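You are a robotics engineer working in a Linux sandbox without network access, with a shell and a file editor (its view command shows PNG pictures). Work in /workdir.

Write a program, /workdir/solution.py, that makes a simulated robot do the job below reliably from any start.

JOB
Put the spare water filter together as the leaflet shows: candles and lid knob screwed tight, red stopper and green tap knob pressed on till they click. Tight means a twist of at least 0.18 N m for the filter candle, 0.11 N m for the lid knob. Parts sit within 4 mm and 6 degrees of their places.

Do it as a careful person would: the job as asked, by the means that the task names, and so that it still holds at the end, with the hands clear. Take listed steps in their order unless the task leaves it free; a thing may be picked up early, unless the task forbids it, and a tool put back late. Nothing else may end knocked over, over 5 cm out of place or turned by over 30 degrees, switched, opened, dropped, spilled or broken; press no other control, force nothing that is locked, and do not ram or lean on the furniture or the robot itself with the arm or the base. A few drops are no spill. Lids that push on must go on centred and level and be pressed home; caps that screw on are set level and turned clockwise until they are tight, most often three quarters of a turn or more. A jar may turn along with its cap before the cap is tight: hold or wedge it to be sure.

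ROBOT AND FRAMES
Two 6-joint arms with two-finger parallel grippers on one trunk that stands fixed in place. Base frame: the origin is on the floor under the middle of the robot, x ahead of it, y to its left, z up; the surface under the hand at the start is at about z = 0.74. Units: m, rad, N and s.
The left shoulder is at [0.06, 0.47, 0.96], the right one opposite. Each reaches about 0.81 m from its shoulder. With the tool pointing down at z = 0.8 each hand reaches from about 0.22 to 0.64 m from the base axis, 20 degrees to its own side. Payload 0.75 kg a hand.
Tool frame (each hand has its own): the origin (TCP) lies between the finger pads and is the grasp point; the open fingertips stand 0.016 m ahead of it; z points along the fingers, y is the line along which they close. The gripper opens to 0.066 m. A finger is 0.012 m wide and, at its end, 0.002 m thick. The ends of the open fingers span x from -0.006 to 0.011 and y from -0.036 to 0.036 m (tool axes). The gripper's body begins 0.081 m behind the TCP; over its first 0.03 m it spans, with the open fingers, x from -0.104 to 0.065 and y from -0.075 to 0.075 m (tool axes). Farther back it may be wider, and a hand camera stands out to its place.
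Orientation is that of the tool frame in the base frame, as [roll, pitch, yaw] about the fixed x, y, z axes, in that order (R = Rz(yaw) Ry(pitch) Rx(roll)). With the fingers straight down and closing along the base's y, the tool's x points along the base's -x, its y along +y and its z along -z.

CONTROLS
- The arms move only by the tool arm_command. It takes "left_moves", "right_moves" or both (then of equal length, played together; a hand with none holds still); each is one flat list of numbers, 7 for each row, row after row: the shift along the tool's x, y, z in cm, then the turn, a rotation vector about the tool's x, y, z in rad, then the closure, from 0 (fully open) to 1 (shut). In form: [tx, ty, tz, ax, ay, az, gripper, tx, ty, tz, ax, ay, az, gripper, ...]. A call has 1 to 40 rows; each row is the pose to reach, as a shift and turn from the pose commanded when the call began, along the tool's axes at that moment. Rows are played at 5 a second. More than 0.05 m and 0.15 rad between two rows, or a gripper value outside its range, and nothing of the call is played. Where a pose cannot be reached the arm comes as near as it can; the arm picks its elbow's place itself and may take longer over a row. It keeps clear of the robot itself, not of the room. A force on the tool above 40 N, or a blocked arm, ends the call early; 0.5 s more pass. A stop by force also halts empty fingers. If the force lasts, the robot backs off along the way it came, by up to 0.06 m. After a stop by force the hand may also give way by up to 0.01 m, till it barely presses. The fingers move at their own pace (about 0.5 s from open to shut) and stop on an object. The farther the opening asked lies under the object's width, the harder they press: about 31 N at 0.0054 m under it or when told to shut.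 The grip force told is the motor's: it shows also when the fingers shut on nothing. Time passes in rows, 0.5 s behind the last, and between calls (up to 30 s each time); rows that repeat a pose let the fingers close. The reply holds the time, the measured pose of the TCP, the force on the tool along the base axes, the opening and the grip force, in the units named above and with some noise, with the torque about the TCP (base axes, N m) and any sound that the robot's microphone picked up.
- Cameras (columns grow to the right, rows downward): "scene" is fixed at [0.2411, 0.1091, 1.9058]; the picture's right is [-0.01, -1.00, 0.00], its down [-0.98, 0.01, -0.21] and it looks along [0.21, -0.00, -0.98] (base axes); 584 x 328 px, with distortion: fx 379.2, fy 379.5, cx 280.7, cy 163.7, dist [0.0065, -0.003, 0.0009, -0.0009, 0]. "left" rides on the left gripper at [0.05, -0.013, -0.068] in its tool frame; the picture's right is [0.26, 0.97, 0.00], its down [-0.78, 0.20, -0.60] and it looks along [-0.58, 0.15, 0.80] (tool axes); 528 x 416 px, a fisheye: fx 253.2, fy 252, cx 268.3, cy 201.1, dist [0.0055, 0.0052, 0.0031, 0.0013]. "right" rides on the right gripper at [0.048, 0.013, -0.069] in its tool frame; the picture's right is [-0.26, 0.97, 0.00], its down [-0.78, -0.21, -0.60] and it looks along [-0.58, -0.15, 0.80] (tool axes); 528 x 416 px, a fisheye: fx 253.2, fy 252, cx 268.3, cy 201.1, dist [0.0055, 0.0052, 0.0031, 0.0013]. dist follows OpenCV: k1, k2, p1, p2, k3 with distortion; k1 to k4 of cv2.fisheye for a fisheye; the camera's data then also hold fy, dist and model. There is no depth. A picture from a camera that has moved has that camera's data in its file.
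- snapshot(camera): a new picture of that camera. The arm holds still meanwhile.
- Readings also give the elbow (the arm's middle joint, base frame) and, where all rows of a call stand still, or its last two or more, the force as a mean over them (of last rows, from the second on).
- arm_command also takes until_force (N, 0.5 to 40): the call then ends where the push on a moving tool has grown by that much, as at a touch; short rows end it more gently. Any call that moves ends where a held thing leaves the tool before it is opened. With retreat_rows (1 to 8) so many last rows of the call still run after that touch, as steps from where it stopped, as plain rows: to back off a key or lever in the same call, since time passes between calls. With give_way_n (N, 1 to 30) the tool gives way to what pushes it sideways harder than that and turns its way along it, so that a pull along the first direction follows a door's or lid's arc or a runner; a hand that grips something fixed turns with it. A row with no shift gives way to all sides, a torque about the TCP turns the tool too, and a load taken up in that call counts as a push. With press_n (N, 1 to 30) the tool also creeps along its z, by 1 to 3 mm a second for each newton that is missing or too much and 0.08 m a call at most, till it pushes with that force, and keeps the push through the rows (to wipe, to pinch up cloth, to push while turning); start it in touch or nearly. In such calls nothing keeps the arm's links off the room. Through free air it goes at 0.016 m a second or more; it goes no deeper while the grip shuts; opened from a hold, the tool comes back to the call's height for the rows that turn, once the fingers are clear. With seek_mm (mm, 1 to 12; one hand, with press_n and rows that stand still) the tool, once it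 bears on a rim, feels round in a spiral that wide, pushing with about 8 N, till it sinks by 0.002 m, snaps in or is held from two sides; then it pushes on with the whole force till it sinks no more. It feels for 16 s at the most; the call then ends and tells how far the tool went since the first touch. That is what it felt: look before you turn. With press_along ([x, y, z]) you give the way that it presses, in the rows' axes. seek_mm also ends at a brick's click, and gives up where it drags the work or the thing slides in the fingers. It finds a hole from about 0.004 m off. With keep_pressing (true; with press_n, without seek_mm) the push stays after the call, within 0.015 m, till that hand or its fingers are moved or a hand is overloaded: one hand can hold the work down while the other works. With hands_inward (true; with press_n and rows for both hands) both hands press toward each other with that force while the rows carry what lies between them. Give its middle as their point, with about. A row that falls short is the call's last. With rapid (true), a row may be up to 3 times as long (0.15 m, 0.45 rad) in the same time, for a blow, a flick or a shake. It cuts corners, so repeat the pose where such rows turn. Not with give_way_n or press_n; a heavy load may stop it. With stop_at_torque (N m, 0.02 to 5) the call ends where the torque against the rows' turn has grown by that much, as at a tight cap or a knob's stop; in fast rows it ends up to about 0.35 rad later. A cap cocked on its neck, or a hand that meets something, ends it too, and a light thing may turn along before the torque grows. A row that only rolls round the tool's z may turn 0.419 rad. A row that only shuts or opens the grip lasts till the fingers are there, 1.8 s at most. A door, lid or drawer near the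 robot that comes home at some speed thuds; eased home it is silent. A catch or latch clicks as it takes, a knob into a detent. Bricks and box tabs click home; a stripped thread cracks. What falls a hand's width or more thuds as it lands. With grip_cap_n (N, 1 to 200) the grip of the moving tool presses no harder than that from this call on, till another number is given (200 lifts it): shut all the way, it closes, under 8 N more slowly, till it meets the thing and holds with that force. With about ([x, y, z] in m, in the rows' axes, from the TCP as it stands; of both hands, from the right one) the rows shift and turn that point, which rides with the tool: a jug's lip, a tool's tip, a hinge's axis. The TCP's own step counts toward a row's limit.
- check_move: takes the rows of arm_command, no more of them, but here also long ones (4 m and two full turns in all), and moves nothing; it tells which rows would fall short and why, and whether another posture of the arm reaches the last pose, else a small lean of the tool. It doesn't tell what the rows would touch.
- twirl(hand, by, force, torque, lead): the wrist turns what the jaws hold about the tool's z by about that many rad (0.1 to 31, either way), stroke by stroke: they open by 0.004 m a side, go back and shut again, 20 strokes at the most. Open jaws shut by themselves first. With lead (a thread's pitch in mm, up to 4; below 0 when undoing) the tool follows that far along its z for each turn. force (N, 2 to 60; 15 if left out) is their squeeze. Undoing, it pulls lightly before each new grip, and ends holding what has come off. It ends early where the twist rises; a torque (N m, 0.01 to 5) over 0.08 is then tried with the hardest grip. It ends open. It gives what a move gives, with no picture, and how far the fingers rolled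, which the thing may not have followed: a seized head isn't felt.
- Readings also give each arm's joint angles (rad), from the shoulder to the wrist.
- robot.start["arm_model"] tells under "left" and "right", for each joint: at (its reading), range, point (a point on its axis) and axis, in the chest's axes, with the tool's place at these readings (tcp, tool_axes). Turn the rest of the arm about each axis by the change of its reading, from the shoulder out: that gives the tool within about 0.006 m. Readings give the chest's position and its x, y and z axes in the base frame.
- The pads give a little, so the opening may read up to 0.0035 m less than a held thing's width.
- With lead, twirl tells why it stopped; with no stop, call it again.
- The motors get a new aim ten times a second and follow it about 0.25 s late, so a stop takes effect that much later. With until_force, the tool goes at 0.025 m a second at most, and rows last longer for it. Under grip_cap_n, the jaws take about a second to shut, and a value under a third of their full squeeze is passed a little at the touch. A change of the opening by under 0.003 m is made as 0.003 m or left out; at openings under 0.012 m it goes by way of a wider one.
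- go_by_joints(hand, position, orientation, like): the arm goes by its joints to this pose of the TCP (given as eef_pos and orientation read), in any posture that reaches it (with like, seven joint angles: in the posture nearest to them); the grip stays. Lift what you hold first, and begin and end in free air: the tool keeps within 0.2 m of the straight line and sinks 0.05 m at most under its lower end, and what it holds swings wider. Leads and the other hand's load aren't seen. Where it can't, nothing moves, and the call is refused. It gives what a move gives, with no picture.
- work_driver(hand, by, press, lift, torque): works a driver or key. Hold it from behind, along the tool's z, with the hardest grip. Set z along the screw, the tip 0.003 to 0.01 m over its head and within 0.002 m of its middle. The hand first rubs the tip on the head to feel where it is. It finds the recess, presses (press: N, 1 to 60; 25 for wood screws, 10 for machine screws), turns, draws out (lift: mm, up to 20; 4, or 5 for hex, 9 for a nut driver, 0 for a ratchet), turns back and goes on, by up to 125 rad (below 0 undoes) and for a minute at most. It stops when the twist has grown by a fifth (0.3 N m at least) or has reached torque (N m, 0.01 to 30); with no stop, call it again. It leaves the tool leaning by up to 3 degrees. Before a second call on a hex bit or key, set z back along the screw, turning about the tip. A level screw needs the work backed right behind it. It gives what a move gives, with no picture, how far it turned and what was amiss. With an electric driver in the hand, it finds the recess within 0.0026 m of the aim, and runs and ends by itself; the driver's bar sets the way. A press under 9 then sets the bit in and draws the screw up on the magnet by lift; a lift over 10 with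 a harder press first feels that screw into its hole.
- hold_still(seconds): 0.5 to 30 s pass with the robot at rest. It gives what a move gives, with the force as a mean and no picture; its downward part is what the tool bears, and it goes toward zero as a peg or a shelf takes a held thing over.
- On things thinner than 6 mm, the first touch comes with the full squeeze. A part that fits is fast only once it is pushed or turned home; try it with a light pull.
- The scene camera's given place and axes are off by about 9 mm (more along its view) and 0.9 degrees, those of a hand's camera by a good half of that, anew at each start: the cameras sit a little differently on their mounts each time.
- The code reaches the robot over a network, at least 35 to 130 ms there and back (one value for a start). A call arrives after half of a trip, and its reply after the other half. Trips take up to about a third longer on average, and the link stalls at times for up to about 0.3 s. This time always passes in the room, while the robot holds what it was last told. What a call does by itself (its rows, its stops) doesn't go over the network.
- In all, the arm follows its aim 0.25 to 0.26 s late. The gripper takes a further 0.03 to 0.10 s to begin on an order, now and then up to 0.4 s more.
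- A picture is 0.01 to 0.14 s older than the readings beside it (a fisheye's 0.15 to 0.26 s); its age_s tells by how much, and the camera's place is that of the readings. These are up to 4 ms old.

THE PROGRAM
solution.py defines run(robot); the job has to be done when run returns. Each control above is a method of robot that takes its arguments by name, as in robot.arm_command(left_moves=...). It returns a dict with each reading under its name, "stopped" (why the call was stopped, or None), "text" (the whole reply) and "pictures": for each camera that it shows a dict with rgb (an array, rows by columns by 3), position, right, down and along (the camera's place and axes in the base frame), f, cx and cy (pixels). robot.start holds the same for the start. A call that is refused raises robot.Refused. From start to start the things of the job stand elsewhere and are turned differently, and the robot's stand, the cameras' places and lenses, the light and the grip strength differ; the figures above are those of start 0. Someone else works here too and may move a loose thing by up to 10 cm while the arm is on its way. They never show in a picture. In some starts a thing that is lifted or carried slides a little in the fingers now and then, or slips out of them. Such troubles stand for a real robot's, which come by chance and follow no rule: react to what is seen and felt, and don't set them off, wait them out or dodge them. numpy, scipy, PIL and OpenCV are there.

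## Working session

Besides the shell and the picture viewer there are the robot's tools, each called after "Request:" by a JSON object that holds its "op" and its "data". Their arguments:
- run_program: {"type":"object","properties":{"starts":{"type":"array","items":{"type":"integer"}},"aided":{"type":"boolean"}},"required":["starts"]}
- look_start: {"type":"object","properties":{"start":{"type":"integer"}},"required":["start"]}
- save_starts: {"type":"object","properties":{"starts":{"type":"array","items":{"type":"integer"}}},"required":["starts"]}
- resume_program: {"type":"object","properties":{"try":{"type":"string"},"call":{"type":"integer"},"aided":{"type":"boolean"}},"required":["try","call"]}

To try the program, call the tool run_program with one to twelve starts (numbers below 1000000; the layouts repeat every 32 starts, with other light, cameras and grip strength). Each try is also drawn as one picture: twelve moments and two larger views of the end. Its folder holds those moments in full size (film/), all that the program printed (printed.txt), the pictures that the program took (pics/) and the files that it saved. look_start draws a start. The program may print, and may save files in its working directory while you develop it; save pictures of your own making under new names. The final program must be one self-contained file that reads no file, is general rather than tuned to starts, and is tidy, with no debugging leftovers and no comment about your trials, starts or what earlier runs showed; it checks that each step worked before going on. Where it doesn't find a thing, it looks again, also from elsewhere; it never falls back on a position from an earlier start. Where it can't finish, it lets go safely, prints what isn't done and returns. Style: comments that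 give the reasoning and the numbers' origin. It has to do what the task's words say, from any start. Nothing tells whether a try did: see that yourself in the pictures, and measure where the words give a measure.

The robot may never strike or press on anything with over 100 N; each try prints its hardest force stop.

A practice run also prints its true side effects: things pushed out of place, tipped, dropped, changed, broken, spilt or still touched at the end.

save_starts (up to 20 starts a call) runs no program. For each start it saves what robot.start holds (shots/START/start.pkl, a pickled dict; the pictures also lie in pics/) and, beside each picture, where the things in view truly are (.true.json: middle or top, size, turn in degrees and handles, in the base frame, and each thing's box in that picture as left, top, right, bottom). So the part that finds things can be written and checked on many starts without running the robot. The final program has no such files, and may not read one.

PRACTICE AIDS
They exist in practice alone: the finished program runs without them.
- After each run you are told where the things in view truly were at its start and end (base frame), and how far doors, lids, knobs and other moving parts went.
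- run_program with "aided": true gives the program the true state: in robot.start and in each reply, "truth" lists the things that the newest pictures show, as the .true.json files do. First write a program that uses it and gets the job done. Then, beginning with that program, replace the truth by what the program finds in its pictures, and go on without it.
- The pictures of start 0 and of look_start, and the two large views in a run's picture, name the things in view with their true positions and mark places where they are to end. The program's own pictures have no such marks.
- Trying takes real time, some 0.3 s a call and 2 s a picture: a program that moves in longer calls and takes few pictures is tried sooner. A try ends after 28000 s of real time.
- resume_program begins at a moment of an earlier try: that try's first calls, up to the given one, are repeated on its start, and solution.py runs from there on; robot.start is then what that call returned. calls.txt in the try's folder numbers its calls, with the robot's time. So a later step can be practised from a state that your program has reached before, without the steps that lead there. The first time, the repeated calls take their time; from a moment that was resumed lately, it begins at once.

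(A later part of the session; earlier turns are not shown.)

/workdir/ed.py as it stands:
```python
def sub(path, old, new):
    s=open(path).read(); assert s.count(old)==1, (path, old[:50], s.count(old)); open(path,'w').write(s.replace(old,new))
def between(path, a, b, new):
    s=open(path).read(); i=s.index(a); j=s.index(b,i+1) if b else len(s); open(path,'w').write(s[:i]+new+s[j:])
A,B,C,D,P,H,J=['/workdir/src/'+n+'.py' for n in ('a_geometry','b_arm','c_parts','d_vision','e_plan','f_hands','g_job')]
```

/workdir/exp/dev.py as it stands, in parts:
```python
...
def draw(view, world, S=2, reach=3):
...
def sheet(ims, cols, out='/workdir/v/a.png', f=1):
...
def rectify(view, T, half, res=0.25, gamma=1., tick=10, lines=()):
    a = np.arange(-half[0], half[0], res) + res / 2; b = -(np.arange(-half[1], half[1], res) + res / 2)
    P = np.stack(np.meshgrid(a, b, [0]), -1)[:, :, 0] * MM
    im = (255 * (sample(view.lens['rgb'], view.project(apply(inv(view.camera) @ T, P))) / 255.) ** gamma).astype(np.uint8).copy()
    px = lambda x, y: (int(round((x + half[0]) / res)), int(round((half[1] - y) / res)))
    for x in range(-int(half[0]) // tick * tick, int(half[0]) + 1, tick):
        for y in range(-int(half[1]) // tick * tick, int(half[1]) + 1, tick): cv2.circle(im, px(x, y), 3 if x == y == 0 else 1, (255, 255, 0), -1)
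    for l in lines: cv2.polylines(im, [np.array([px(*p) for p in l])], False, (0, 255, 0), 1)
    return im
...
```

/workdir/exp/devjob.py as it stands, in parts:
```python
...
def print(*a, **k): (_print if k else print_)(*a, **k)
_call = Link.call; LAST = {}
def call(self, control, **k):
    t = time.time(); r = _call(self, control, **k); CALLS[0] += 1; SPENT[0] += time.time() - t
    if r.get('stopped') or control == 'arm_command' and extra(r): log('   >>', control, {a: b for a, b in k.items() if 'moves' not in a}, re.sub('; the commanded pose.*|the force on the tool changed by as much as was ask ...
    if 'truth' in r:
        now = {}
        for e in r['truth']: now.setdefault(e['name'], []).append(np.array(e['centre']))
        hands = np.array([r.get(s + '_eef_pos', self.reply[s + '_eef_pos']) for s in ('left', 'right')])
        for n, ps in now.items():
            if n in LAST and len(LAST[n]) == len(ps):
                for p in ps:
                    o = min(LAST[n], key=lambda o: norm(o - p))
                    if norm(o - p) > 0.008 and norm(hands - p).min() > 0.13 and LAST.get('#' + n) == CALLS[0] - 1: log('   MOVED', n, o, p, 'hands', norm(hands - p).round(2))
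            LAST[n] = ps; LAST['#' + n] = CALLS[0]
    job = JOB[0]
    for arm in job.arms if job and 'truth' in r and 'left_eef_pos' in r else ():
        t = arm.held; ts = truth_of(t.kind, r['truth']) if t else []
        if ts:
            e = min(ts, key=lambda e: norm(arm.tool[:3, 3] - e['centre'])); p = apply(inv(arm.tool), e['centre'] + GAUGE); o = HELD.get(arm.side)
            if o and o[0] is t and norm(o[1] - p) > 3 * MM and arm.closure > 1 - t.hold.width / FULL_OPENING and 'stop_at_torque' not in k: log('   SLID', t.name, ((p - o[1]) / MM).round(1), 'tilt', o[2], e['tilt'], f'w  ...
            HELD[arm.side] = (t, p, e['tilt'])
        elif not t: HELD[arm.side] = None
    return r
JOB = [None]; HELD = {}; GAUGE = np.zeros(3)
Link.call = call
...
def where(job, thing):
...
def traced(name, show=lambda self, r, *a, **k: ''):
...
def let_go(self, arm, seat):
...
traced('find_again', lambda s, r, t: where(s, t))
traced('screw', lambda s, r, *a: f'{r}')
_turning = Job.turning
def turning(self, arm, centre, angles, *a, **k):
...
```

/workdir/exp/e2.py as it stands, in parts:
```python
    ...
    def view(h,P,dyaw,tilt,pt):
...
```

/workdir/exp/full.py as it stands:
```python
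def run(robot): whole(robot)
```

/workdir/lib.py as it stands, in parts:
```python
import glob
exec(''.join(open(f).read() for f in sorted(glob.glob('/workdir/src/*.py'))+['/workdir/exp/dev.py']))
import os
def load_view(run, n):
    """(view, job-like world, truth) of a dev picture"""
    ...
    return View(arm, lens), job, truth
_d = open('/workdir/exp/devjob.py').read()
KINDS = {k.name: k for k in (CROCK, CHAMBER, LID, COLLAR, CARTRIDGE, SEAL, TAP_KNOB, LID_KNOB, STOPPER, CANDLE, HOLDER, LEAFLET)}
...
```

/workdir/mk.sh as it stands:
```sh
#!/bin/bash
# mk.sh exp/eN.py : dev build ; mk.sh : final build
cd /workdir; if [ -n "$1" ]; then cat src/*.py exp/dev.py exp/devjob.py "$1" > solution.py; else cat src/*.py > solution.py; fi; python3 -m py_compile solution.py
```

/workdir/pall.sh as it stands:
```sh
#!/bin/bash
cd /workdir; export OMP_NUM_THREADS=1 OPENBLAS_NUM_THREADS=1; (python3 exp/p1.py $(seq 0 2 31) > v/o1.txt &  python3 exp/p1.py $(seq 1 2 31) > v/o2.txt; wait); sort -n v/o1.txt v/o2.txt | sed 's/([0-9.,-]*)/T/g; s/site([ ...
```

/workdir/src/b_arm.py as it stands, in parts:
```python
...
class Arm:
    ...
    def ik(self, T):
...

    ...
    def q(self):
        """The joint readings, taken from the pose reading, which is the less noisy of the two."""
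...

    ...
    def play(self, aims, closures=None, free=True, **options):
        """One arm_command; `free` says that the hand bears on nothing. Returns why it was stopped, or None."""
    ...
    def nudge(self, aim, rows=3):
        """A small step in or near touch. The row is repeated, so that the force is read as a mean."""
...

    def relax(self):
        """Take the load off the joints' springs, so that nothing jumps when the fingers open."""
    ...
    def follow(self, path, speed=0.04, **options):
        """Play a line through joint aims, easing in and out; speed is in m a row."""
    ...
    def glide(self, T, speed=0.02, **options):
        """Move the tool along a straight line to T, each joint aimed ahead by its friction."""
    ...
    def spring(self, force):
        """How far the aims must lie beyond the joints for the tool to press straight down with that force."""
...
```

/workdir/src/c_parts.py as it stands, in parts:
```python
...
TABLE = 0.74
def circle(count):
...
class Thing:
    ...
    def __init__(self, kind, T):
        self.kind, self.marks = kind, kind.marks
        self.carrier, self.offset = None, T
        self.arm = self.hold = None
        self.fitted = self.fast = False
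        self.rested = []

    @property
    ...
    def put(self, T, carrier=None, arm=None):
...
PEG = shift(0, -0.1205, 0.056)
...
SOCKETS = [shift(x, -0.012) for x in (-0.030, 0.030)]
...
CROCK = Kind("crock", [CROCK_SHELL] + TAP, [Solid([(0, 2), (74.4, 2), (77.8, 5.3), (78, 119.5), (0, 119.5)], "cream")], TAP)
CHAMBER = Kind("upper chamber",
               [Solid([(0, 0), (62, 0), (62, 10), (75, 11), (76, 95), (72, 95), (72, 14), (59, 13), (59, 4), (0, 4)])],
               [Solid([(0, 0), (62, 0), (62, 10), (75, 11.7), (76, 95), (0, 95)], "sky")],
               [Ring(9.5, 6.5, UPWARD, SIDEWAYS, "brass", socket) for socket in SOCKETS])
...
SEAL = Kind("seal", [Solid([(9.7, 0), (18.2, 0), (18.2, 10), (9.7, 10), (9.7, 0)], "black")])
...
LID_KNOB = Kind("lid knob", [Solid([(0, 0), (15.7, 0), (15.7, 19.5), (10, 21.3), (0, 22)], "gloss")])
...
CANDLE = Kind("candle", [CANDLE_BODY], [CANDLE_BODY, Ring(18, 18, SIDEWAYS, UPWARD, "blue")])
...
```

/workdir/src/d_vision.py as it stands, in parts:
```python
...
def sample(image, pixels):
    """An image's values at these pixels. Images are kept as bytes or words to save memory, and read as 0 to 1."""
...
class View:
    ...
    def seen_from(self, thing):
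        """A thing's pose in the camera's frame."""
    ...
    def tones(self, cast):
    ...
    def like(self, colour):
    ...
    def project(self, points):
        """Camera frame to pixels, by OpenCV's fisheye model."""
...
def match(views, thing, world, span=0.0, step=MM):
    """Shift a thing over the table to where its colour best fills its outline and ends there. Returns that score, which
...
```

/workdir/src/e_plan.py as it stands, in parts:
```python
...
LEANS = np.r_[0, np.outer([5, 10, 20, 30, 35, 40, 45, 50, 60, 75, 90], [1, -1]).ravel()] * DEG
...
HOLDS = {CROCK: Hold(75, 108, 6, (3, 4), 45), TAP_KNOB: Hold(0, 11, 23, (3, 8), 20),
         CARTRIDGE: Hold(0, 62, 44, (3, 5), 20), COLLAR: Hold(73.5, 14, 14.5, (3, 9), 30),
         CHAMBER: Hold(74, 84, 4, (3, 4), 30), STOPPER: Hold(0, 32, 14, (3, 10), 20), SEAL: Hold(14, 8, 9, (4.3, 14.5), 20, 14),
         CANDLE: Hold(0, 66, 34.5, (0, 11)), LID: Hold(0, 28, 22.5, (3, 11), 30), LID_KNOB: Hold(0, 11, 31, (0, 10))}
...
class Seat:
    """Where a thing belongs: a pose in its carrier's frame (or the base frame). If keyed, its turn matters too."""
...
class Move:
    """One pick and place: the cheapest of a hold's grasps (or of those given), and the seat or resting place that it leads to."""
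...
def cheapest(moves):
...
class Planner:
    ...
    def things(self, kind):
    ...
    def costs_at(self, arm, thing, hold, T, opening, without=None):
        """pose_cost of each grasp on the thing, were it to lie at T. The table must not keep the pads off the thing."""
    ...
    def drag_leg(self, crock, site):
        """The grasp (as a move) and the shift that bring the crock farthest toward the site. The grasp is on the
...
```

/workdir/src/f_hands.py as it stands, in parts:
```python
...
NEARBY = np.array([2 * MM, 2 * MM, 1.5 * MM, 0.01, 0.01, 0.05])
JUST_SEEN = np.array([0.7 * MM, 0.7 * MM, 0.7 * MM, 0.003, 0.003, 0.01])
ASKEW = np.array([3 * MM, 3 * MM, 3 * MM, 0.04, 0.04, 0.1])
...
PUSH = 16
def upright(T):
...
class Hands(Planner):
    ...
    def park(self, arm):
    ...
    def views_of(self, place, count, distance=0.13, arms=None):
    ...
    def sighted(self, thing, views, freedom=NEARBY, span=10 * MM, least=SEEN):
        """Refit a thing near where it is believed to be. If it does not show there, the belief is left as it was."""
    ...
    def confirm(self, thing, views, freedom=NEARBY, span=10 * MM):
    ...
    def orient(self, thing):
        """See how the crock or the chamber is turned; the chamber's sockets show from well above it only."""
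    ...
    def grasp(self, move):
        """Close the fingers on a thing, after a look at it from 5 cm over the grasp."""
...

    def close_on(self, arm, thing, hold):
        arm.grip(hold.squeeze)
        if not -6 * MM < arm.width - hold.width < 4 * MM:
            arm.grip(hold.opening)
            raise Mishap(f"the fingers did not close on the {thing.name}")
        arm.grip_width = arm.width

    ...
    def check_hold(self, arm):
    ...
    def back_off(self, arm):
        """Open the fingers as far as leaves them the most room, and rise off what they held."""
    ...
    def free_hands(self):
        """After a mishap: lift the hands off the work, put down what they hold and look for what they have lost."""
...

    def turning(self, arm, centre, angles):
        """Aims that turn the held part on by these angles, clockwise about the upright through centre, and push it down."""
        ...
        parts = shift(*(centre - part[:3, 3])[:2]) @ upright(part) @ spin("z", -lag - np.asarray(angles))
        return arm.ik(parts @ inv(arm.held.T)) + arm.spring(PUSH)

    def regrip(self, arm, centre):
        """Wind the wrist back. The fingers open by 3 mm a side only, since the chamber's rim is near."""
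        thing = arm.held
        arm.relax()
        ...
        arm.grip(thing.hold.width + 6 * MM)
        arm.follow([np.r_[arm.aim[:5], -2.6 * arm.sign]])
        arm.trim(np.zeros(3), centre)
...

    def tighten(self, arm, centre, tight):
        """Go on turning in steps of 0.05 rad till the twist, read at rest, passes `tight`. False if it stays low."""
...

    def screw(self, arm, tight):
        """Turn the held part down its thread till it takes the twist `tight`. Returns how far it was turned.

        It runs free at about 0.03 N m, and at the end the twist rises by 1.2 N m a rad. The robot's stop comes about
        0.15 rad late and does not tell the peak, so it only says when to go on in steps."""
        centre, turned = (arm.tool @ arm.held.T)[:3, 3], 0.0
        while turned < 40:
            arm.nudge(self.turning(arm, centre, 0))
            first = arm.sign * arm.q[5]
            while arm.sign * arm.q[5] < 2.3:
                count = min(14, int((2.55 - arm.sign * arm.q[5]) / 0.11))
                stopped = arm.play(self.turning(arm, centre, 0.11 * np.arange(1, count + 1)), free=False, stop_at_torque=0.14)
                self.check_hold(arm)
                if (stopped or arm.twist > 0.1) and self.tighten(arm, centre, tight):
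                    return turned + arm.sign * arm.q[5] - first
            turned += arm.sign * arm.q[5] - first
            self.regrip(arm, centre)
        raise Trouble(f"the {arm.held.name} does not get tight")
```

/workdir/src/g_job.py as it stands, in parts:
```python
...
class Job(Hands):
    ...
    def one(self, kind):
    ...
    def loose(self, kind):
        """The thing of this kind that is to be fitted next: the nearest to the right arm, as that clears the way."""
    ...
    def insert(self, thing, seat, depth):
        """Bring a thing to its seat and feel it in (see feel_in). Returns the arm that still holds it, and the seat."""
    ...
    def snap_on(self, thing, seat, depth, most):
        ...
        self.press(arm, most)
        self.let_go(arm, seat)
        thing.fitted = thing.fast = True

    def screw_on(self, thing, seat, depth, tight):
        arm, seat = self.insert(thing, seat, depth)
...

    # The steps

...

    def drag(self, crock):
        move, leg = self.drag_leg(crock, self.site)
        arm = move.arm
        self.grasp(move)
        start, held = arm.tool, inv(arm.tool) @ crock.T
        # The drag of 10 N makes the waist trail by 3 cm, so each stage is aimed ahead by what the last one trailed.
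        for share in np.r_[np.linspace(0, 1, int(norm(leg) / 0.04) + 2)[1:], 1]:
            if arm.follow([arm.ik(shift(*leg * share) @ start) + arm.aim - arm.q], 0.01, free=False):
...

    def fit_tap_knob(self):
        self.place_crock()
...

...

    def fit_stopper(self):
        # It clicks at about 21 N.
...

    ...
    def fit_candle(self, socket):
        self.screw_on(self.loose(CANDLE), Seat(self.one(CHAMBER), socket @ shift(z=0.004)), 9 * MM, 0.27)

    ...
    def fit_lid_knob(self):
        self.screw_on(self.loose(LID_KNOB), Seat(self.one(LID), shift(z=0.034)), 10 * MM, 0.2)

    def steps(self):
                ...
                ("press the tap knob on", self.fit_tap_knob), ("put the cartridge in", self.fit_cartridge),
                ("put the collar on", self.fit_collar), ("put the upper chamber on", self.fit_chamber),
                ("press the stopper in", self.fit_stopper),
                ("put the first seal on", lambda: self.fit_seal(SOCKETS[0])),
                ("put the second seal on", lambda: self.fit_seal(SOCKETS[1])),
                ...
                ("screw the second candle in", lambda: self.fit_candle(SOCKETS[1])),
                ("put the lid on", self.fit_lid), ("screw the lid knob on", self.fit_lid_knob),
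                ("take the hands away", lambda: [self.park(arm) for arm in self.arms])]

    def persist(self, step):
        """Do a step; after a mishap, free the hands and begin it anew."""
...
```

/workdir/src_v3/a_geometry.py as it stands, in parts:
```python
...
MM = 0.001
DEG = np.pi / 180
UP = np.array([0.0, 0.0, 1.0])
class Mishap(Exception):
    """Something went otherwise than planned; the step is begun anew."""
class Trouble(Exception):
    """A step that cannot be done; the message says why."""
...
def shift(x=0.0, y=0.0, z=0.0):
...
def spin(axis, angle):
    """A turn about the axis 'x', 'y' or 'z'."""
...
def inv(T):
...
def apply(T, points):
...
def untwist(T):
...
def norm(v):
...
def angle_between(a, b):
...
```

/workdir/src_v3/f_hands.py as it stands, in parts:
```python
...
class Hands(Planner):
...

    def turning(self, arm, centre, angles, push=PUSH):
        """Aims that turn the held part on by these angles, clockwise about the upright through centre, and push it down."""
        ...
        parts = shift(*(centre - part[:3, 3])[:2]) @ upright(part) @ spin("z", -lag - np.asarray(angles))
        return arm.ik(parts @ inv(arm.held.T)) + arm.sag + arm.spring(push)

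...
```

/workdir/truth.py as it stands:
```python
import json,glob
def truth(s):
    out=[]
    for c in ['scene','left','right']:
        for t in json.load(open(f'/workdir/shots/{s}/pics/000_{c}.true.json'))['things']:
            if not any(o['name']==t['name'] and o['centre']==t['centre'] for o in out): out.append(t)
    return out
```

View /workdir/v/a.png

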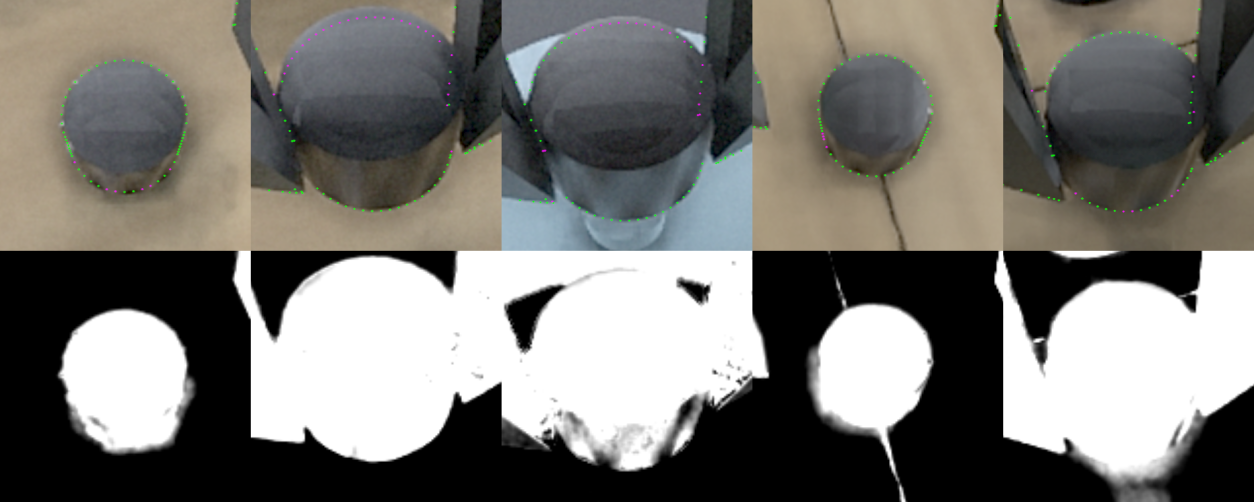

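```bash
cd /workdir && cp -r src src_v4 && (./pall.sh > /dev/null 2>&1 &) ; grep -E "STEP|CHECKPOINT|let_go seal" runs/023_start10/log.txt | cut -c1-150; ls runs/023_start10/view_* | sed 's/.*view_//; s/.pkl//' | tr '\n' ' '; cat exp/show.py
```

```text
[0] STEP find the parts
[64] CHECKPOINT 0 t=110 real=757 in calls=375 cpu=70
[64] STEP place the crock
[162] CHECKPOINT 1 t=296 real=1006 in calls=617 cpu=76
[162] STEP press the tap knob on
[208] CHECKPOINT 2 t=367 real=1116 in calls=726 cpu=78
[208] STEP put the cartridge in
[279] CHECKPOINT 3 t=467 real=1262 in calls=870 cpu=80
[279] STEP put the collar on
[340] CHECKPOINT 4 t=549 real=1396 in calls=1002 cpu=83
[340] STEP put the upper chamber on
[414] CHECKPOINT 5 t=653 real=1581 in calls=1184 cpu=86
[414] STEP press the stopper in
[604] CHECKPOINT 6 t=939 real=2044 in calls=1639 cpu=94
[604] STEP put the first seal on
[896]  let_go seal -0.1 6.0 0.2 seal in upper chamber: -30.7 -10.9 8.0 tilt 0 yaw -27/81
[896] CHECKPOINT 7 t=1298 real=2784 in calls=2377 cpu=97
[896] STEP put the second seal on
[928]  let_go seal 0.3 3.6 0.0 
[1056]  let_go seal -3.0 2.7 -0.2 seal in upper chamber: 30.3 -12.4 8.0 tilt 0 yaw 41/81
[1056] CHECKPOINT 8 t=1542 real=3294 in calls=2862 cpu=122
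[1056] STEP screw the first candle in
[1217] CHECKPOINT 9 t=1815 real=3825 in calls=3389 cpu=126
[1217] STEP screw the second candle in
[1796] CHECKPOINT 10 t=2646 real=5431 in calls=4991 cpu=133
[1796] STEP put the lid on
[1870] CHECKPOINT 11 t=2761 real=5522 in calls=5078 cpu=136
[1870] STEP screw the lid knob on
[2547] CHECKPOINT 12 t=3712 real=7471 in calls=7024 cpu=141
[2547] STEP take the hands away
[2549] CHECKPOINT 13 t=3716 real=7474 in calls=7027 cpu=141
0005 0008 0011 0014 0017 0020 0023 0027 0031 0036 0039 0042 0045 0048 0051 0054 0058 0062 0070 0085 0091 0107 0118 0124 0136 0159 0162 0165 0168 0174 0183 0189 0218 0226 0230 0243 0248 0276 0279 0282 0289 0297 0310 0317 0336 0340 0346 0349 0356 0360 0365 0375 0381 0410 0414 0420 0429 0439 0446 0461 0473 0476 0492 0495 0504 0522 0528 0548 0552 0557 0570 0578 0609 0613 0620 0631 0637 0903 0912 0920 0935 0939 0946 0955 0961 1063 1067 1075 1086 1094 1119 1124 1130 1142 1148 1224 1228 1235 1244 1251 1273 1277 1283 1296 1301 1805 1810 1817 1830 1836 1864 1870 1874 1879 1886 1897 1905 import sys
exec(open('/workdir/lib.py').read())
# show.py run:n[:crop] ... ; draws the belief *after* the look (taken from the next view's state when 'a' is given)
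ims=[]
for a in sys.argv[2:]:
    run,n=a.split(':')[:2]; v,job,tt=load_view(run,int(n))
    im=draw(v,job.world,2)
    if sys.argv[1]=='c': im=im[100:580,270:750]
    elif sys.argv[1]=='r': im=cv2.resize(v.lens['rgb'],None,fx=2,fy=2,interpolation=cv2.INTER_CUBIC)[::-1,::-1][100:580,270:750]
    elif sys.argv[1]=='f': im=cv2.resize(im,None,fx=.55,fy=.55,interpolation=cv2.INTER_AREA)
    ims.append(np.ascontiguousarray(im))
sheet(ims,min(3,len(ims)))
```

```bash
cd /workdir && cat > /tmp/t.py <<'E'
exec(open('/workdir/lib.py').read())
ims=[]
for ns in ((1063,1067),(1124,1130),(1224,1228)):
    vs=[]
    for n in ns:
        v,job,tt=load_view('023_start10',n); vs.append(v)
    arm=v.arm
    for u in vs: u.arm=[a for a in job.arms if a.side==u.arm.side][0]
    job.sighted(job.one(CHAMBER),vs,JUST_SEEN,span=0)
    for s in job.things(SEAL):
        b=s.T; m0=match(vs,s,job.world); job.sighted(s,vs,ASKEW,least=0); e=inv(b)@s.T
        print(ns,round(m0,2),round(s.score,2),s.in_sight,(e[:3,3]/MM).round(1),round(angle_between(e[:3,2],UP)/DEG,1))
    for u in vs:
        c=u.project(apply(u.seen_from(job.one(CHAMBER)),[0,-.012,.01])).astype(int)
        im=draw(u,job.things(SEAL),3)[::-1,::-1]; sl=np.s_[max(0,3*c[1]-190):,max(0,3*c[0]-190):]
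        a=(255*(im[sl][:380,:380]/255.)**.55).astype(np.uint8); b=cv2.resize(u.like('black'),None,fx=3,fy=3)[sl][:380,:380]
        ims+=[np.vstack([a[::-1,::-1],np.dstack([b]*3)[::-1,::-1]])]
        for name,p in (('floor',[0,.01,.004]),('seal',[.044,-.012,.013]),('sealside',[.03,.006,.008])):
            x,y=u.project(apply(u.seen_from(job.one(CHAMBER)),p)).round().astype(int); print('  ',name,[round(float(t[y-1:y+2,x-1:x+2].mean()),2) for t in u.tones(u.cast)],end='; ')
        print()
sheet(ims,6,f=.6)
E
python3 /tmp/t.py
```

```text
(1063, 1067) 0.0 0.0 0.0 [-0. -0.  0.] 0.0
(1063, 1067) 0.0 0.0 0.0 [-0.  0. -0.] 0.0
   floor [-0.02, -0.06, 3.85];    seal [nan, nan, nan];    sealside [-0.04, -0.04, 3.6]; 
   floor [0.17, -0.31, 4.67];    seal [0.19, -0.33, 4.63];    sealside [0.17, -0.33, 4.69]; 
(1124, 1130) 0.23 0.23 43.686275482177734 [-0.4  0.2  2.6] 0.5
(1124, 1130) 0.18 0.16 27.0 [-0.   1.5 -1.5] 1.0
   floor [0.05, -0.02, 2.73];    seal [-0.06, 0.13, 2.88];    sealside [0.07, -0.04, 1.86]; 
   floor [-0.26, 0.04, 4.72];    seal [-0.26, 0.06, 4.71];    sealside [-0.26, 0.03, 4.69]; 
(1224, 1228) 0.0 0.0 0.0 [-0. -0.  0.] 0.0
(1224, 1228) 0.0 0.0 0.0 [-0.  0. -0.] 0.0
   floor [0.2, -0.32, 4.67];    seal [0.2, -0.32, 4.67];    sealside [0.2, -0.31, 4.69]; 
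   floor [0.02, -0.01, 1.77];    seal [-0.05, -0.16, 2.6];    sealside [-0.04, -0.14, 2.43]; /tmp/t.py:19: RuntimeWarning: Mean of empty slice.
  x,y=u.project(apply(u.seen_from(job.one(CHAMBER)),p)).round().astype(int); print('  ',name,[round(float(t[y-1:y+2,x-1:x+2].mean()),2) for t in u.tones(u.cast)],end='; ')
numpy/_core/_methods.py:144: RuntimeWarning: invalid value encountered in divide
  ret = ret.dtype.type(ret / rcount)
Traceback (most recent call last):
  File "/tmp/t.py", line 21, in <module>
    sheet(ims,6,f=.6)
    ~~~~~^^^^^^^^^^^^
  File "<string>", line 2069, in sheet
ValueError: all the input array dimensions except for the concatenation axis must match exactly, but along dimension 0, the array at index 0 has size 760 and the array at index 3 has size 716
```

View /workdir/v/a.png

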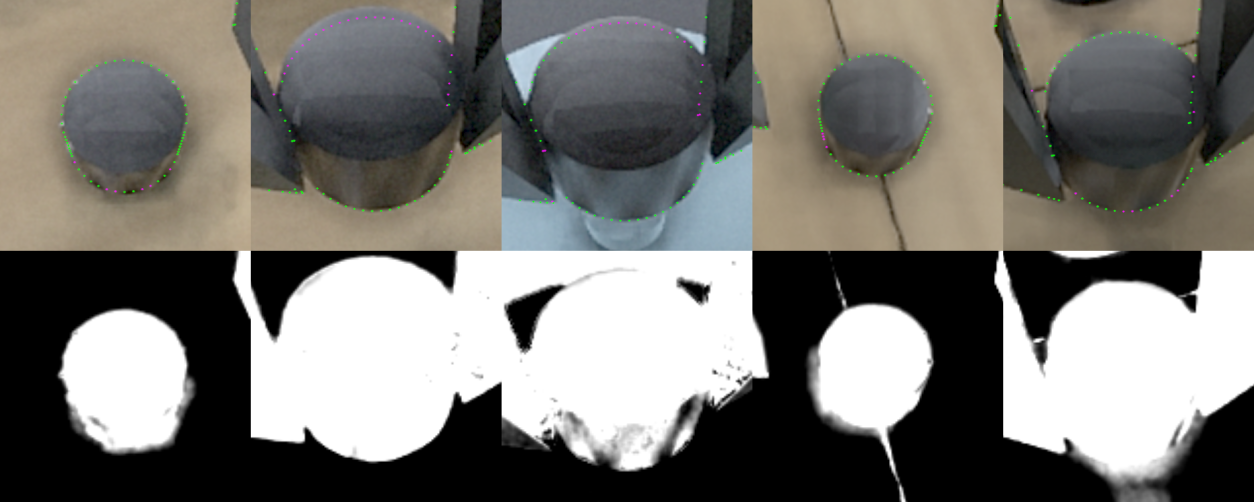

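```bash
cd /workdir && grep -E "saw upper" runs/023_start10/log.txt | cut -c1-110 | awk -F'[][]' '$2>890'; python3 exp/show.py c 023_start10:935 023_start10:939 023_start10:1124 023_start10:1130 023_start10:1277 023_start10:1283 && python3 -c "
import cv2;a=cv2.imread('/workdir/v/a.png');cv2.imwrite('/workdir/v/a.png',cv2.resize((255*(a/255.)**.6).astype('uint8'),None,fx=.75,fy=.75))"
```

```text
[939]   saw upper chamber -1.8 4.6 0.9 yaw -0.1 score 0.63 n 345 moved 1.3/0.3
[961]   saw upper chamber -2.7 3.3 0.5 yaw -0.3 score 0.50 n 117 moved 1.6/0.2
[1124]   saw upper chamber -2.9 4.6 0.7 yaw -1.0 score 0.74 n 159 moved 1.3/0.8
[1148]   saw upper chamber -1.6 3.6 0.9 yaw -0.9 score 0.51 n 88 moved 1.6/0.1
[1277]   saw upper chamber -2.1 4.2 -0.1 yaw -0.2 score 0.55 n 401 moved 2.3/1.8
[1301]   saw upper chamber -0.7 3.7 0.5 yaw -0.3 score 0.50 n 114 moved 1.7/0.1
[1810]   saw upper chamber -0.9 2.7 0.7 yaw -0.2 score 0.61 n 496 moved 1.0/1.1
[1836]   saw upper chamber -0.9 2.7 0.7 yaw -0.2 score 0.00 n 0 moved 0.0/0.0
[1870]   saw upper chamber -0.9 3.7 0.7 yaw -0.2 score 0.00 n 0 moved 0.0/0.0
```

View /workdir/v/a.png

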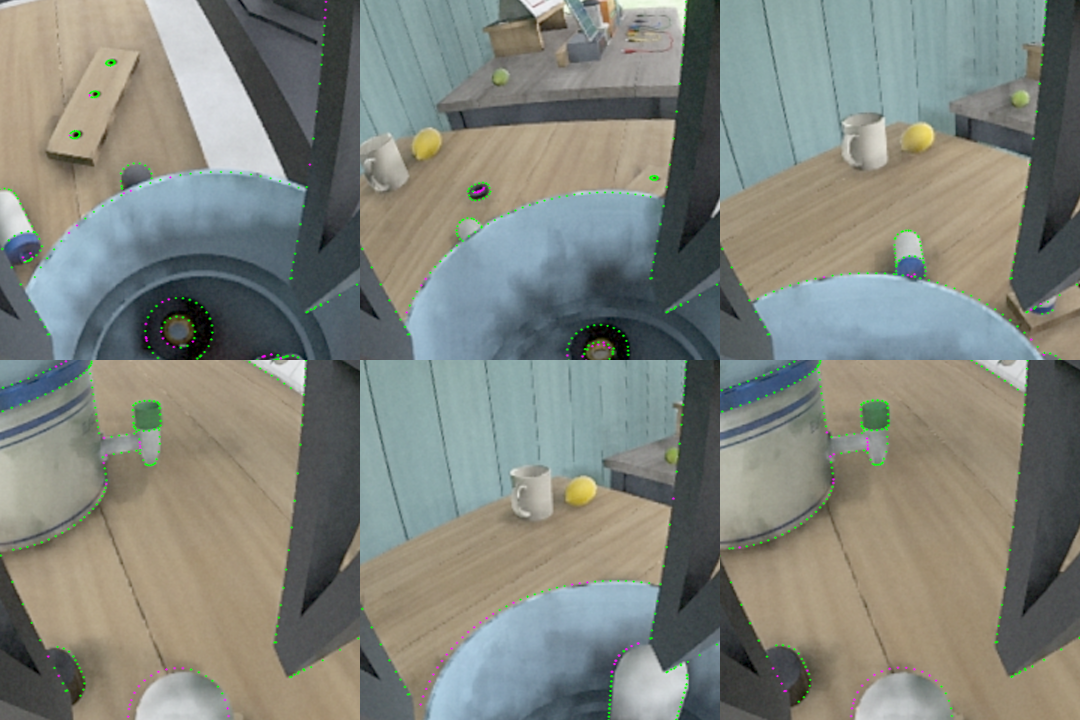

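```bash
cd /workdir && cat > /tmp/t.py <<'E'
exec(open('/workdir/lib.py').read())
ims=[]
for run,n in [('023_start10',n) for n in (935,939,1119,1124,1273,1277)]:
    v,job,tt=load_view(run,n); ch=job.one(CHAMBER); job.sighted(ch,[v],JUST_SEEN,span=0)
    T=ch.T@shift(0,-.012,.013)
    ims.append(rectify(v,T,(60,30),.2,.45,tick=100))
    l=v.tones(v.cast)[2]; li=(np.clip(l/6,0,1)*65535).astype(np.uint16)
    for s in SOCKETS:
        print(n,[np.percentile(6*sample(li,v.project(apply(inv(v.camera)@ch.T@s,circle(24)*r+UP*z))),[20,50,80]).round(1) for r,z in ((.014,.013),(.023,.006))],end=' ')
    print()
sheet(ims,2)
E
python3 /tmp/t.py
```

```text
935 [array([1.9, 2.4, 2.7]), array([2.7, 3. , 3.2])] 935 [array([2.6, 3.2, 3.8]), array([2.8, 3.3, 4.1])] 
939 [array([2. , 2.1, 2.7]), array([2.7, 3.2, 3.4])] 939 [array([2.5, 2.8, 4.1]), array([2.7, 3. , 4.1])] 
1119 [array([1.9, 2. , 2.6]), array([2.4, 2.7, 2.8])] 1119 [array([1.9, 2.6, 2.9]), array([2.7, 3.1, 3.3])] 
1124 [array([1.9, 2.3, 2.7]), array([2.6, 3.1, 3.4])] 1124 [array([1.9, 2.7, 3.1]), array([2.5, 2.9, 3.2])] 
1273 [array([4. , 4.5, 5. ]), array([2.7, 3.2, 5.2])] 1273 [array([1.8, 2.7, 3. ]), array([2.6, 2.8, 3. ])] 
1277 [array([3.2, 3.8, 4.3]), array([3.2, 3.3, 4.4])] 1277 [array([1.8, 2.4, 2.9]), array([2.5, 3. , 3.2])] 
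```

View /workdir/v/a.png

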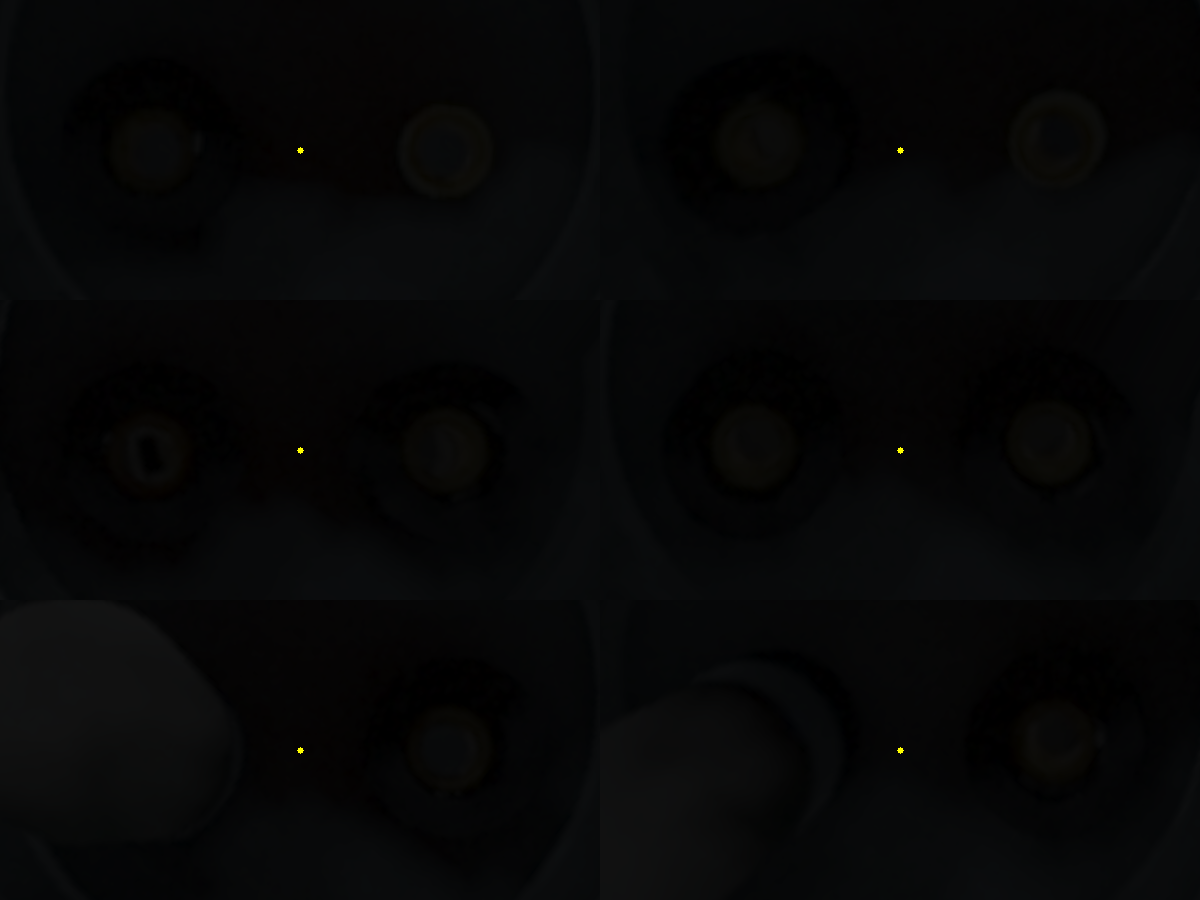

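```bash
cd /workdir && cat > /tmp/e.py <<'E'
from ed import *
sub('/workdir/exp/dev.py',"apply(inv(view.camera) @ T, P))) / 255.) ** gamma)","apply(inv(view.camera) @ T, P)))) ** gamma)")
sub(H,'''    def close_on(self, arm, thing, hold):''','''    def grasp_in_place(self, thing):
        """Grasp a thing that is not to be lifted, with the better arm. Returns that arm."""
        hold = HOLDS[thing.kind]
        fit = abs(LEANS) <= hold.lean + 1e-6
        move = cheapest(Move(thing, arm, hold, self.costs_at(arm, thing, hold, thing.T, hold.opening)[fit], None, hold.grasps[fit])
                        for arm in self.arms)
        if move is None:
            raise Trouble(f"no hand can get at the {thing.name}")
        self.grasp(move)
        return move.arm

    def haul(self, arm, thing, motions):
        """Slide a grasped thing by these motions, each counted from where it stands now, and let go of it. A drag of
        10 N makes the waist trail by 3 cm, so each stage is aimed ahead by what the last one trailed."""
        start, before = arm.tool, thing.T
        for motion in list(motions) + [motions[-1]]:
            if arm.follow([arm.ik(motion @ start) + arm.aim - arm.q], 0.01, free=False):
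                break
        arm.relax()
        after = arm.tool @ inv(start) @ before
        thing.T = upright(shift(z=before[2, 3] - after[2, 3]) @ after)
        self.back_off(arm)

    def close_on(self, arm, thing, hold):''')
sub(H,'''    def regrip(self, arm, centre):
        """Wind the wrist back. The fingers''','''    def regrip(self, arm, centre, roll):
        """Wind the wrist to that roll. The fingers''')
sub(H,"-2.6 * arm.sign]])","roll * arm.sign]])")
between(H,"    def screw(self, arm, tight):",None,'''    def screw(self, arm, tight):
        """Turn the held part down its thread till it takes the twist `tight`, or for five turns; thing.turned keeps count.

        It runs free at about 0.03 N m, and at the end the twist rises by 1.2 N m a rad. The robot's stop comes about
        0.15 rad late and does not tell the peak, so it only says when to go on in steps."""
        thing, centre = arm.held, (arm.tool @ arm.held.T)[:3, 3]
        while True:
            arm.nudge(self.turning(arm, centre, 0))
            while arm.sign * arm.q[5] < 2.3:
                roll = arm.sign * arm.q[5]
                count = min(14, int((2.55 - roll) / 0.11))
                stopped = arm.play(self.turning(arm, centre, 0.11 * np.arange(1, count + 1)), free=False, stop_at_torque=0.14)
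                self.check_hold(arm)
                done = (stopped or arm.twist > 0.1) and self.tighten(arm, centre, tight)
                thing.turned += max(arm.sign * arm.q[5] - roll, 0.1)
                if done or thing.turned > 10 * np.pi:
                    return done
            self.regrip(arm, centre, -2.6)

    def unscrew(self, arm):
        """Turn the held part back till it is sure to be off its thread, which has three turns."""
        thing, centre = arm.held, (arm.tool @ arm.held.T)[:3, 3]
        for _ in range(int(min(thing.turned, 6 * np.pi) + 2)):
            if arm.sign * arm.q[5] < -1.7:
                self.regrip(arm, centre, 2.6)
            arm.play(self.turning(arm, centre, np.linspace(-0.1, -1, 10), 4), free=False)
        thing.turned = 0.0
''')
sub(H,"    def turning(self, arm, centre, angles):","    def turning(self, arm, centre, angles, push=PUSH):")
sub(H,"+ arm.spring(PUSH)","+ arm.spring(push)")
sub(C,"        self.rested = []\n","        self.rested, self.turned = [], 0.0\n")
between(J,"    def screw_on(self","    # The steps",'''    def screw_on(self, kind, seat, depth, tight):
        """Screw a part on, or go on with one that a mishap left on its thread: pulling that would lift its carrier."""
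        thing = next((thing for thing in self.things(kind) if thing.fitted and not thing.fast), None) or self.loose(kind)
        if thing.fitted:
            arm = self.grasp_in_place(thing)
            thing.put(inv(arm.tool) @ thing.T, arm=arm)
            arm.held, thing.hold = thing, HOLDS[kind]
        else:
            arm, seat = self.insert(thing, seat, depth)
        thing.fitted = True
        try:
            # Both threads have three turns. A part that is tight within two is cocked, or the hand has met something.
            thing.fast = self.screw(arm, tight) and thing.turned > 4 * np.pi
            if not thing.fast:
                self.unscrew(arm)
                thing.fitted = False
                raise Mishap(f"the {thing.name} did not run true on its thread")
        finally:
            if thing.fitted:
                self.let_go(arm, seat)

''')
between(J,"    def drag(self, crock):","    def fit_tap_knob",'''    def drag(self, crock):
        move, leg = self.drag_leg(crock, self.site)
        self.grasp(move)
        self.haul(move.arm, crock, shift(*np.outer(leg, np.linspace(0, 1, int(norm(leg) / 0.04) + 2)[1:])))
        self.orient(crock)

''')
sub(J,'''    def fit_stopper(self):''','''    def square_chamber(self):
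        """Turn the chamber on the collar till it is within 3 degrees of the tap's line, half of what is allowed."""
        crock, chamber = self.one(CROCK), self.one(CHAMBER)
        self.confirm(crock, self.views_of(apply(crock.T, PEG[:3, 3]), 2))
        for _ in range(4):
            self.confirm(chamber, self.views_of(apply(chamber.T, 0.05 * UP), 2, 0.16), NEARBY * [1, 1, 1, 1, 1, 3])
            astray = untwist(inv(crock.T) @ chamber.T)[5]
            if abs(astray) < 3 * DEG:
                return
            arm, axis = self.grasp_in_place(chamber), shift(*chamber.T[:3, 3])
            self.haul(arm, chamber, axis @ spin("z", np.linspace(0, -astray, int(abs(astray) / 0.1) + 2)[1:]) @ inv(axis))
        raise Mishap("the upper chamber does not come into line with the tap")

    def fit_stopper(self):''')
sub(J,'''        self.let_go(arm, seat)
        seal.fitted = True
''','''        self.let_go(arm, seat)
        self.sighted(seat.carrier, self.views_of(seal.middle, 2), JUST_SEEN, span=0)
        seal.fitted = True
''')
sub(J,"self.screw_on(self.loose(CANDLE), ","self.screw_on(CANDLE, ")
sub(J,"self.screw_on(self.loose(LID_KNOB), ","self.screw_on(LID_KNOB, ")
sub(J,'''("put the upper chamber on", self.fit_chamber),
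''','''("put the upper chamber on", self.fit_chamber),
                ("line the upper chamber up", self.square_chamber),
''')
sub(J,'''                ("put the lid on", self.fit_lid),''','''                ("check that the upper chamber has not turned along", self.square_chamber),
                ("put the lid on", self.fit_lid),''')
s=open(J).read()+'''
    def give_up(self):
        """Put down what the hands hold and take them away. What finds no proper place is set down right where it is."""
        try:
            self.free_hands()
        except (Mishap, Trouble):
            for arm in self.arms:
                if arm.held:
                    drop = apply(arm.tool @ arm.held.T, arm.held.kind.skin)[:, 2].min() - TABLE
                    arm.glide(shift(z=-drop) @ arm.tool, until_force=12)
                    self.let_go(arm, Seat(None, arm.tool @ arm.held.T))
        for arm in self.arms:
            self.park(arm)


def run(robot):
    job = Job(robot)
    steps = job.steps()
    try:
        while steps:
            job.persist(steps[0][1])
            steps.pop(0)
        print("The filter is put together.")
    except Exception as trouble:  # whatever it is, the hands must not stay on the work
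        print(f"Giving up: {trouble}. Not done: {'; '.join(name for name, _ in steps)}.")
        try:
            job.give_up()
        except Exception as more:
            print(f"The hands could not be taken away: {more}.")
'''
open(J,'w').write(s)
V='/workdir/exp/devjob.py'
sub(V,"traced('screw', lambda s, r, *a: f'{r}')","traced('screw', lambda s, r, arm, *a: f'{r} turned {arm.held.turned:.1f} twist {arm.twist:.3f}')\ntraced('haul', lambda s, r, arm, t, m: where(s, t))\ntraced('square_chamber', lambda s, r: f'{untwist(inv(s.one(CROCK).T) @ s.one(CHAMBER).T)[5] / DEG:.1f}')")
sub(V,"    t = time.time(); r = _call(","    if time.time() - T0 > LIMIT[0]: raise RuntimeError('dev time limit')\n    t = time.time(); r = _call(")
sub(V,"JOB = [None];","LIMIT = [5400]; JOB = [None];")
E
PYTHONPATH=. python3 /tmp/e.py && ./mk.sh exp/full.py && sleep 240; cat v/o.txt | cut -c1-260; pgrep -f p1.py
```

```text
0 35s  stopp*R7>7T candlR2>2T sealR20>20T lid kLT lid kR5>5T dragl20:0.30 tap kR20>20 cartrL10>10 collaL upperR10>10 stoppR7>7T R47>50H R5>5 sealR sealR candlR42>50H R candlR46>45H R lidL20>20 lid kR
1 30s  lid kLT lid kRT dragr0:0.16 tap kR10>10 cartrL10>10 collaL upperR10>10 stopp*R8>8T *R8>8T R7>7T R47>50H R5>5 sealR sealR candlR2>2T R46>45H R candlR2>2T R46>45H R lidL30>30 lid kR
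2 25s  candlR2>2T lid kLT lid kRT dragr10:0.22 tap kR5>5 cartrL10>10 collaL upperR stoppR47>50H R5>5 sealR seal*R30>30T R candlR42>50H R candlR46>45H R lidL20>20 lid kR
3 28s  candlR2>2T lid kL5>5T lid kR5>5T dragr0:0.12 tap k*R5>5T R cartrL collaL upperR stoppR7>7T R47>50H R5>5 sealR sealR candlR2>2T R46>45H R candlR42>50H R lidL10>10 lid kR
4 27s  candlR2>2T tap kRT lid kLT lid kR5>5T dragl20:0.22 tap kR cartrL10>10 collaL upperR stoppR47>50H R5>5 sealR sealR candlR46>45H R candlR46>45H R lidL20>20 lid kR
5 28s  tap kRT lid kLT lid kRT dragr5:0.19 tap kR cartrL10>10 collaL upperR stoppR7>7T R47>50H R5>5 sealR sealR candlR2>2T R46>45H R candlR32>60H R lidL30>30 lid kR
6 48s  lid kLT dragl30:0.21 tap kR cartrL20>20 collaL upperR stoppR7>7T R47>50H R5>5 sealR sealL20>20T R candlR2>2T R46>45H R candlR42>50H R lidL30>30 lid kR
7 30s  tap kRT lid kLT lid kRT dragr10:0.20 tap kR cartrL20>20 collaL5>5 upperR20>20 stoppR7>7T R47>50H R5>5 sealR sealR candlR2>2T R46>45H R candlR2>2T R46>45H R lidL30>30 lid kR
8 27s  tap kRT lid kLT lid kR5>5T dragr0:0.19 tap kR cartrL10>10 collaL upperR stopp*R8>9T R48>50H R5>5 sealR sealR candlR42>50H R candlR42>50H R lidR10>10 lid kR
9 28s  candlR2>2T lid kL5>5T dragr0:0.12 tap kR cartrL10>10 collaL upperR10>10 stopp*R17>9T R9>7T R47>50H R5>5 sealR sealR candlR42>50H R candlR2>2T R46>45H R lidL30>30 lid kR
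10 60s  lid kLT lid kR5>5T dragr0:0.16 tap kR cartrL collaL upperR20>20 stopp*R8>8T R7>7T R47>50H R5>5 sealR sealR10>10T R candlR2>2T R46>45H R candlR46>45H R lidL10>10 lid kR
11 26s  lid kLT lid kR5>5T dragr0:0.15 tap kR5>5 cartrL20>20 collaL5>5 upperR stoppR7>7T R47>50H R5>5 sealR seal*R30>30T R candlR2>2T R46>45H R candlR46>45H R lidR10>10 lid kR
12 32s  candlR2>2T tap kLT lid kL5>5T lid kR5>5T dragr0:0.21 tap kL5>5T R10>10 cartrL collaL upperR stoppR7>7T R47>50H R5>5 sealR sealR candlR46>45H R candlR2>2T R46>45H R lidL10>10 lid kR
13 28s  candlR2>2T lid kLT lid kRT dragr5:0.20 tap kR5>5 cartrL10>10 collaL upperR stoppR7>7T R47>50H R5>5 sealR seal*R40>40T R candlR46>45H R candlR2>2T R46>45H R lidL30>30 lid kR
14 24s  lid kLT lid kRT dragr0:0.12 tap kR cartrL10>10 collaL upperR20>20 stoppR7>7T R47>50H R5>5 sealR sealR candlR46>45H R candlR32>60H R lidL30>30 lid kR
15 36s  candlR2>2T candlL2>2T candlR2>2T lid kLT lid kRT dragl20:0.21 upperRT R35>35T R cartrL10>10 collaL upperR stoppR22>22Tc17 R47>50H R5>5 sealR sealR candlR42>50H R candlR46>45H R lidL30>30 lid kR
16 28s  lid kL5>5T dragr0:0.11 tap kR20>20 cartrL10>10 collaL upperR stopp*R7>7T R7>7T R47>50H R5>5 seal*R30>30T R sealR candlR46>45H R candlR46>45H R lidL30>30 lid kR
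17 30s  lid kLT lid kR5>5T dragl20:0.27 upperRT *R45>45T R cartrL5>5 collaL upperR stoppR7>7T R47>50H R5>5 seal*R35>35T R sealR candlR46>45H R candlR2>2T R46>45H R lidL20>20 lid kR
18 45s  candlR2>2T lid kLT lid kR5>5T dragl20:0.22 tap kL cartrL10>10 collaL upperR stoppR47>50H R5>5 sealR20>20T R sealR candlR42>50H R candl*R47>16T R32>60H R lidL30>30 lid kR
19 26s  tap kL5>5T lid kL5>5T lid kR5>5T dragr0:0.17 tap kL10>10 cartrL collaL upperR stoppR47>50H R5>5 sealR sealR candlR46>45H R candlR32>60H R lidL10>10 lid kR
20 51s  candlR2>2T lid kLT lid kRT dragl20:0.28 tap kR20>20 cartrL10>10 collaL upperR stoppR7>7T R47>50H R5>5 sealR sealR20>20T R candl*R32>29T R2>2T R42>50H R candlR42>50H R lidL30>30 lid kR
21 24s  candlR2>2T lid kLT lid kRT dragr10:0.20 tap kR cartrL10>10 collaL upperR stoppR47>50H R5>5 sealR sealR candlR42>50H R candlR46>45H R lidL30>30 lid kR
22 29s  lid kL5>5T lid kR5>5T dragl20:0.22 tap kR20>20 cartrL5>5 collaL upperR30>30T R5>5 stoppR47>50H R5>5 sealR sealR candlR2>2T R46>45H R candlR2>2T R46>45H R lidL20>20 lid kR
23 21s  lid kLT lid kRT dragr10:0.22 tap kR cartrL5>5 collaL upperR stoppR47>50H R5>5 sealR sealR candlR46>45H R candlR2>2T R46>45H R lidL20>20 lid kR
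24 35s  sealRT lid kLT lid kR5>5T dragl30:0.18 tap kR cartrL10>10 collaL upperR stoppR7>7T R47>50H R5>5 sealR sealR candlR32>60H R candl*R15>2T R47>45H R lidL30>30 lid kR
25 32s  candlR2>2T lid kLT lid kRT dragr5:0.21 tap kR cartrL collaL upperR stoppR7>7T R47>50H R5>5 sealR sealR candl*R15>2T R2>2T R47>45H R candlR46>45H R lidL10>10 lid kR
26 44s  lid kLT lid kRT dragr0:0.20 tap kR cartrL10>10 collaL upperR stoppR7>7T R47>50H R5>5 sealR sealR20>20T R candlR42>50H R candlR46>45H R lidL30>30 lid kR
27 25s  lid kL5>5T lid kRT dragr0:0.17 tap kR20>20 cartrL10>10 collaL upperR stoppR7>7T R47>50H R5>5 sealR sealR candlR2>2T R46>45H R candlR42>50H R lidL30>30 lid kR
28 25s  candlR2>2T lid kLT lid kRT dragr0:0.14 tap kR cartrR40>40T R collaL upperR stoppR7>7T R47>50H R5>5 seal*R30>30T R sealR candlR32>60H R candlR2>2T R46>45H R lidL20>20 lid kR
29 22s  candlR16>17T lid kLT lid kRT dragr0:0.17 tap kR cartrL5>5 collaL upperR stoppR47>50H R5>5 sealR sealR candlR32>60H R candlR46>45H R lidL20>20 lid kR
30 26s  lid kLT lid kRT dragr0:0.09 tap kR20>20 cartrL5>5 collaL upperR stoppR7>7T R47>50H R5>5 sealR sealR candlR2>2T R46>45H R candlR46>45H R lidL20>20 lid kR
31 25s  lid kL5>5T lid kRT dragl5:0.22 tap kR cartrL collaL upperR10>10 stoppR47>50H R5>5 seal*R30>30T R sealR candlR42>50H R candlR42>50H R lidL10>10 lid kR
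31966
31972
```

```bash
cd /workdir && while pgrep -f p1.py >/dev/null; do sleep 5; done; sleep 1; grep -c . v/o.txt; grep -E '!!!|c[0-9][0-9]' v/o.txt | cut -c1-300; awk '{printf "%s:%d ", $1, NF}' v/o.txt
```

```text
32
15 29s  candlR2>2T candlL2>5T candlR5>2T lid kLT lid kRT dragl20:0.21 upperRT R35>35T R5>5 cartrL10>10 collaL upperR stoppR22>22Tc17 R47>50H R5>5 sealR sealR candlR42>50H R candlR46>45H R lidL30>30 lid kR
0:28 1:29 2:25 3:26 4:26 5:27 6:25 7:28 8:26 9:26 10:27 11:26 12:29 13:27 14:24 15:28 16:24 17:27 18:26 19:25 20:28 21:24 22:26 23:24 24:26 25:27 26:25 27:25 28:28 29:24 30:25 31:24 
```

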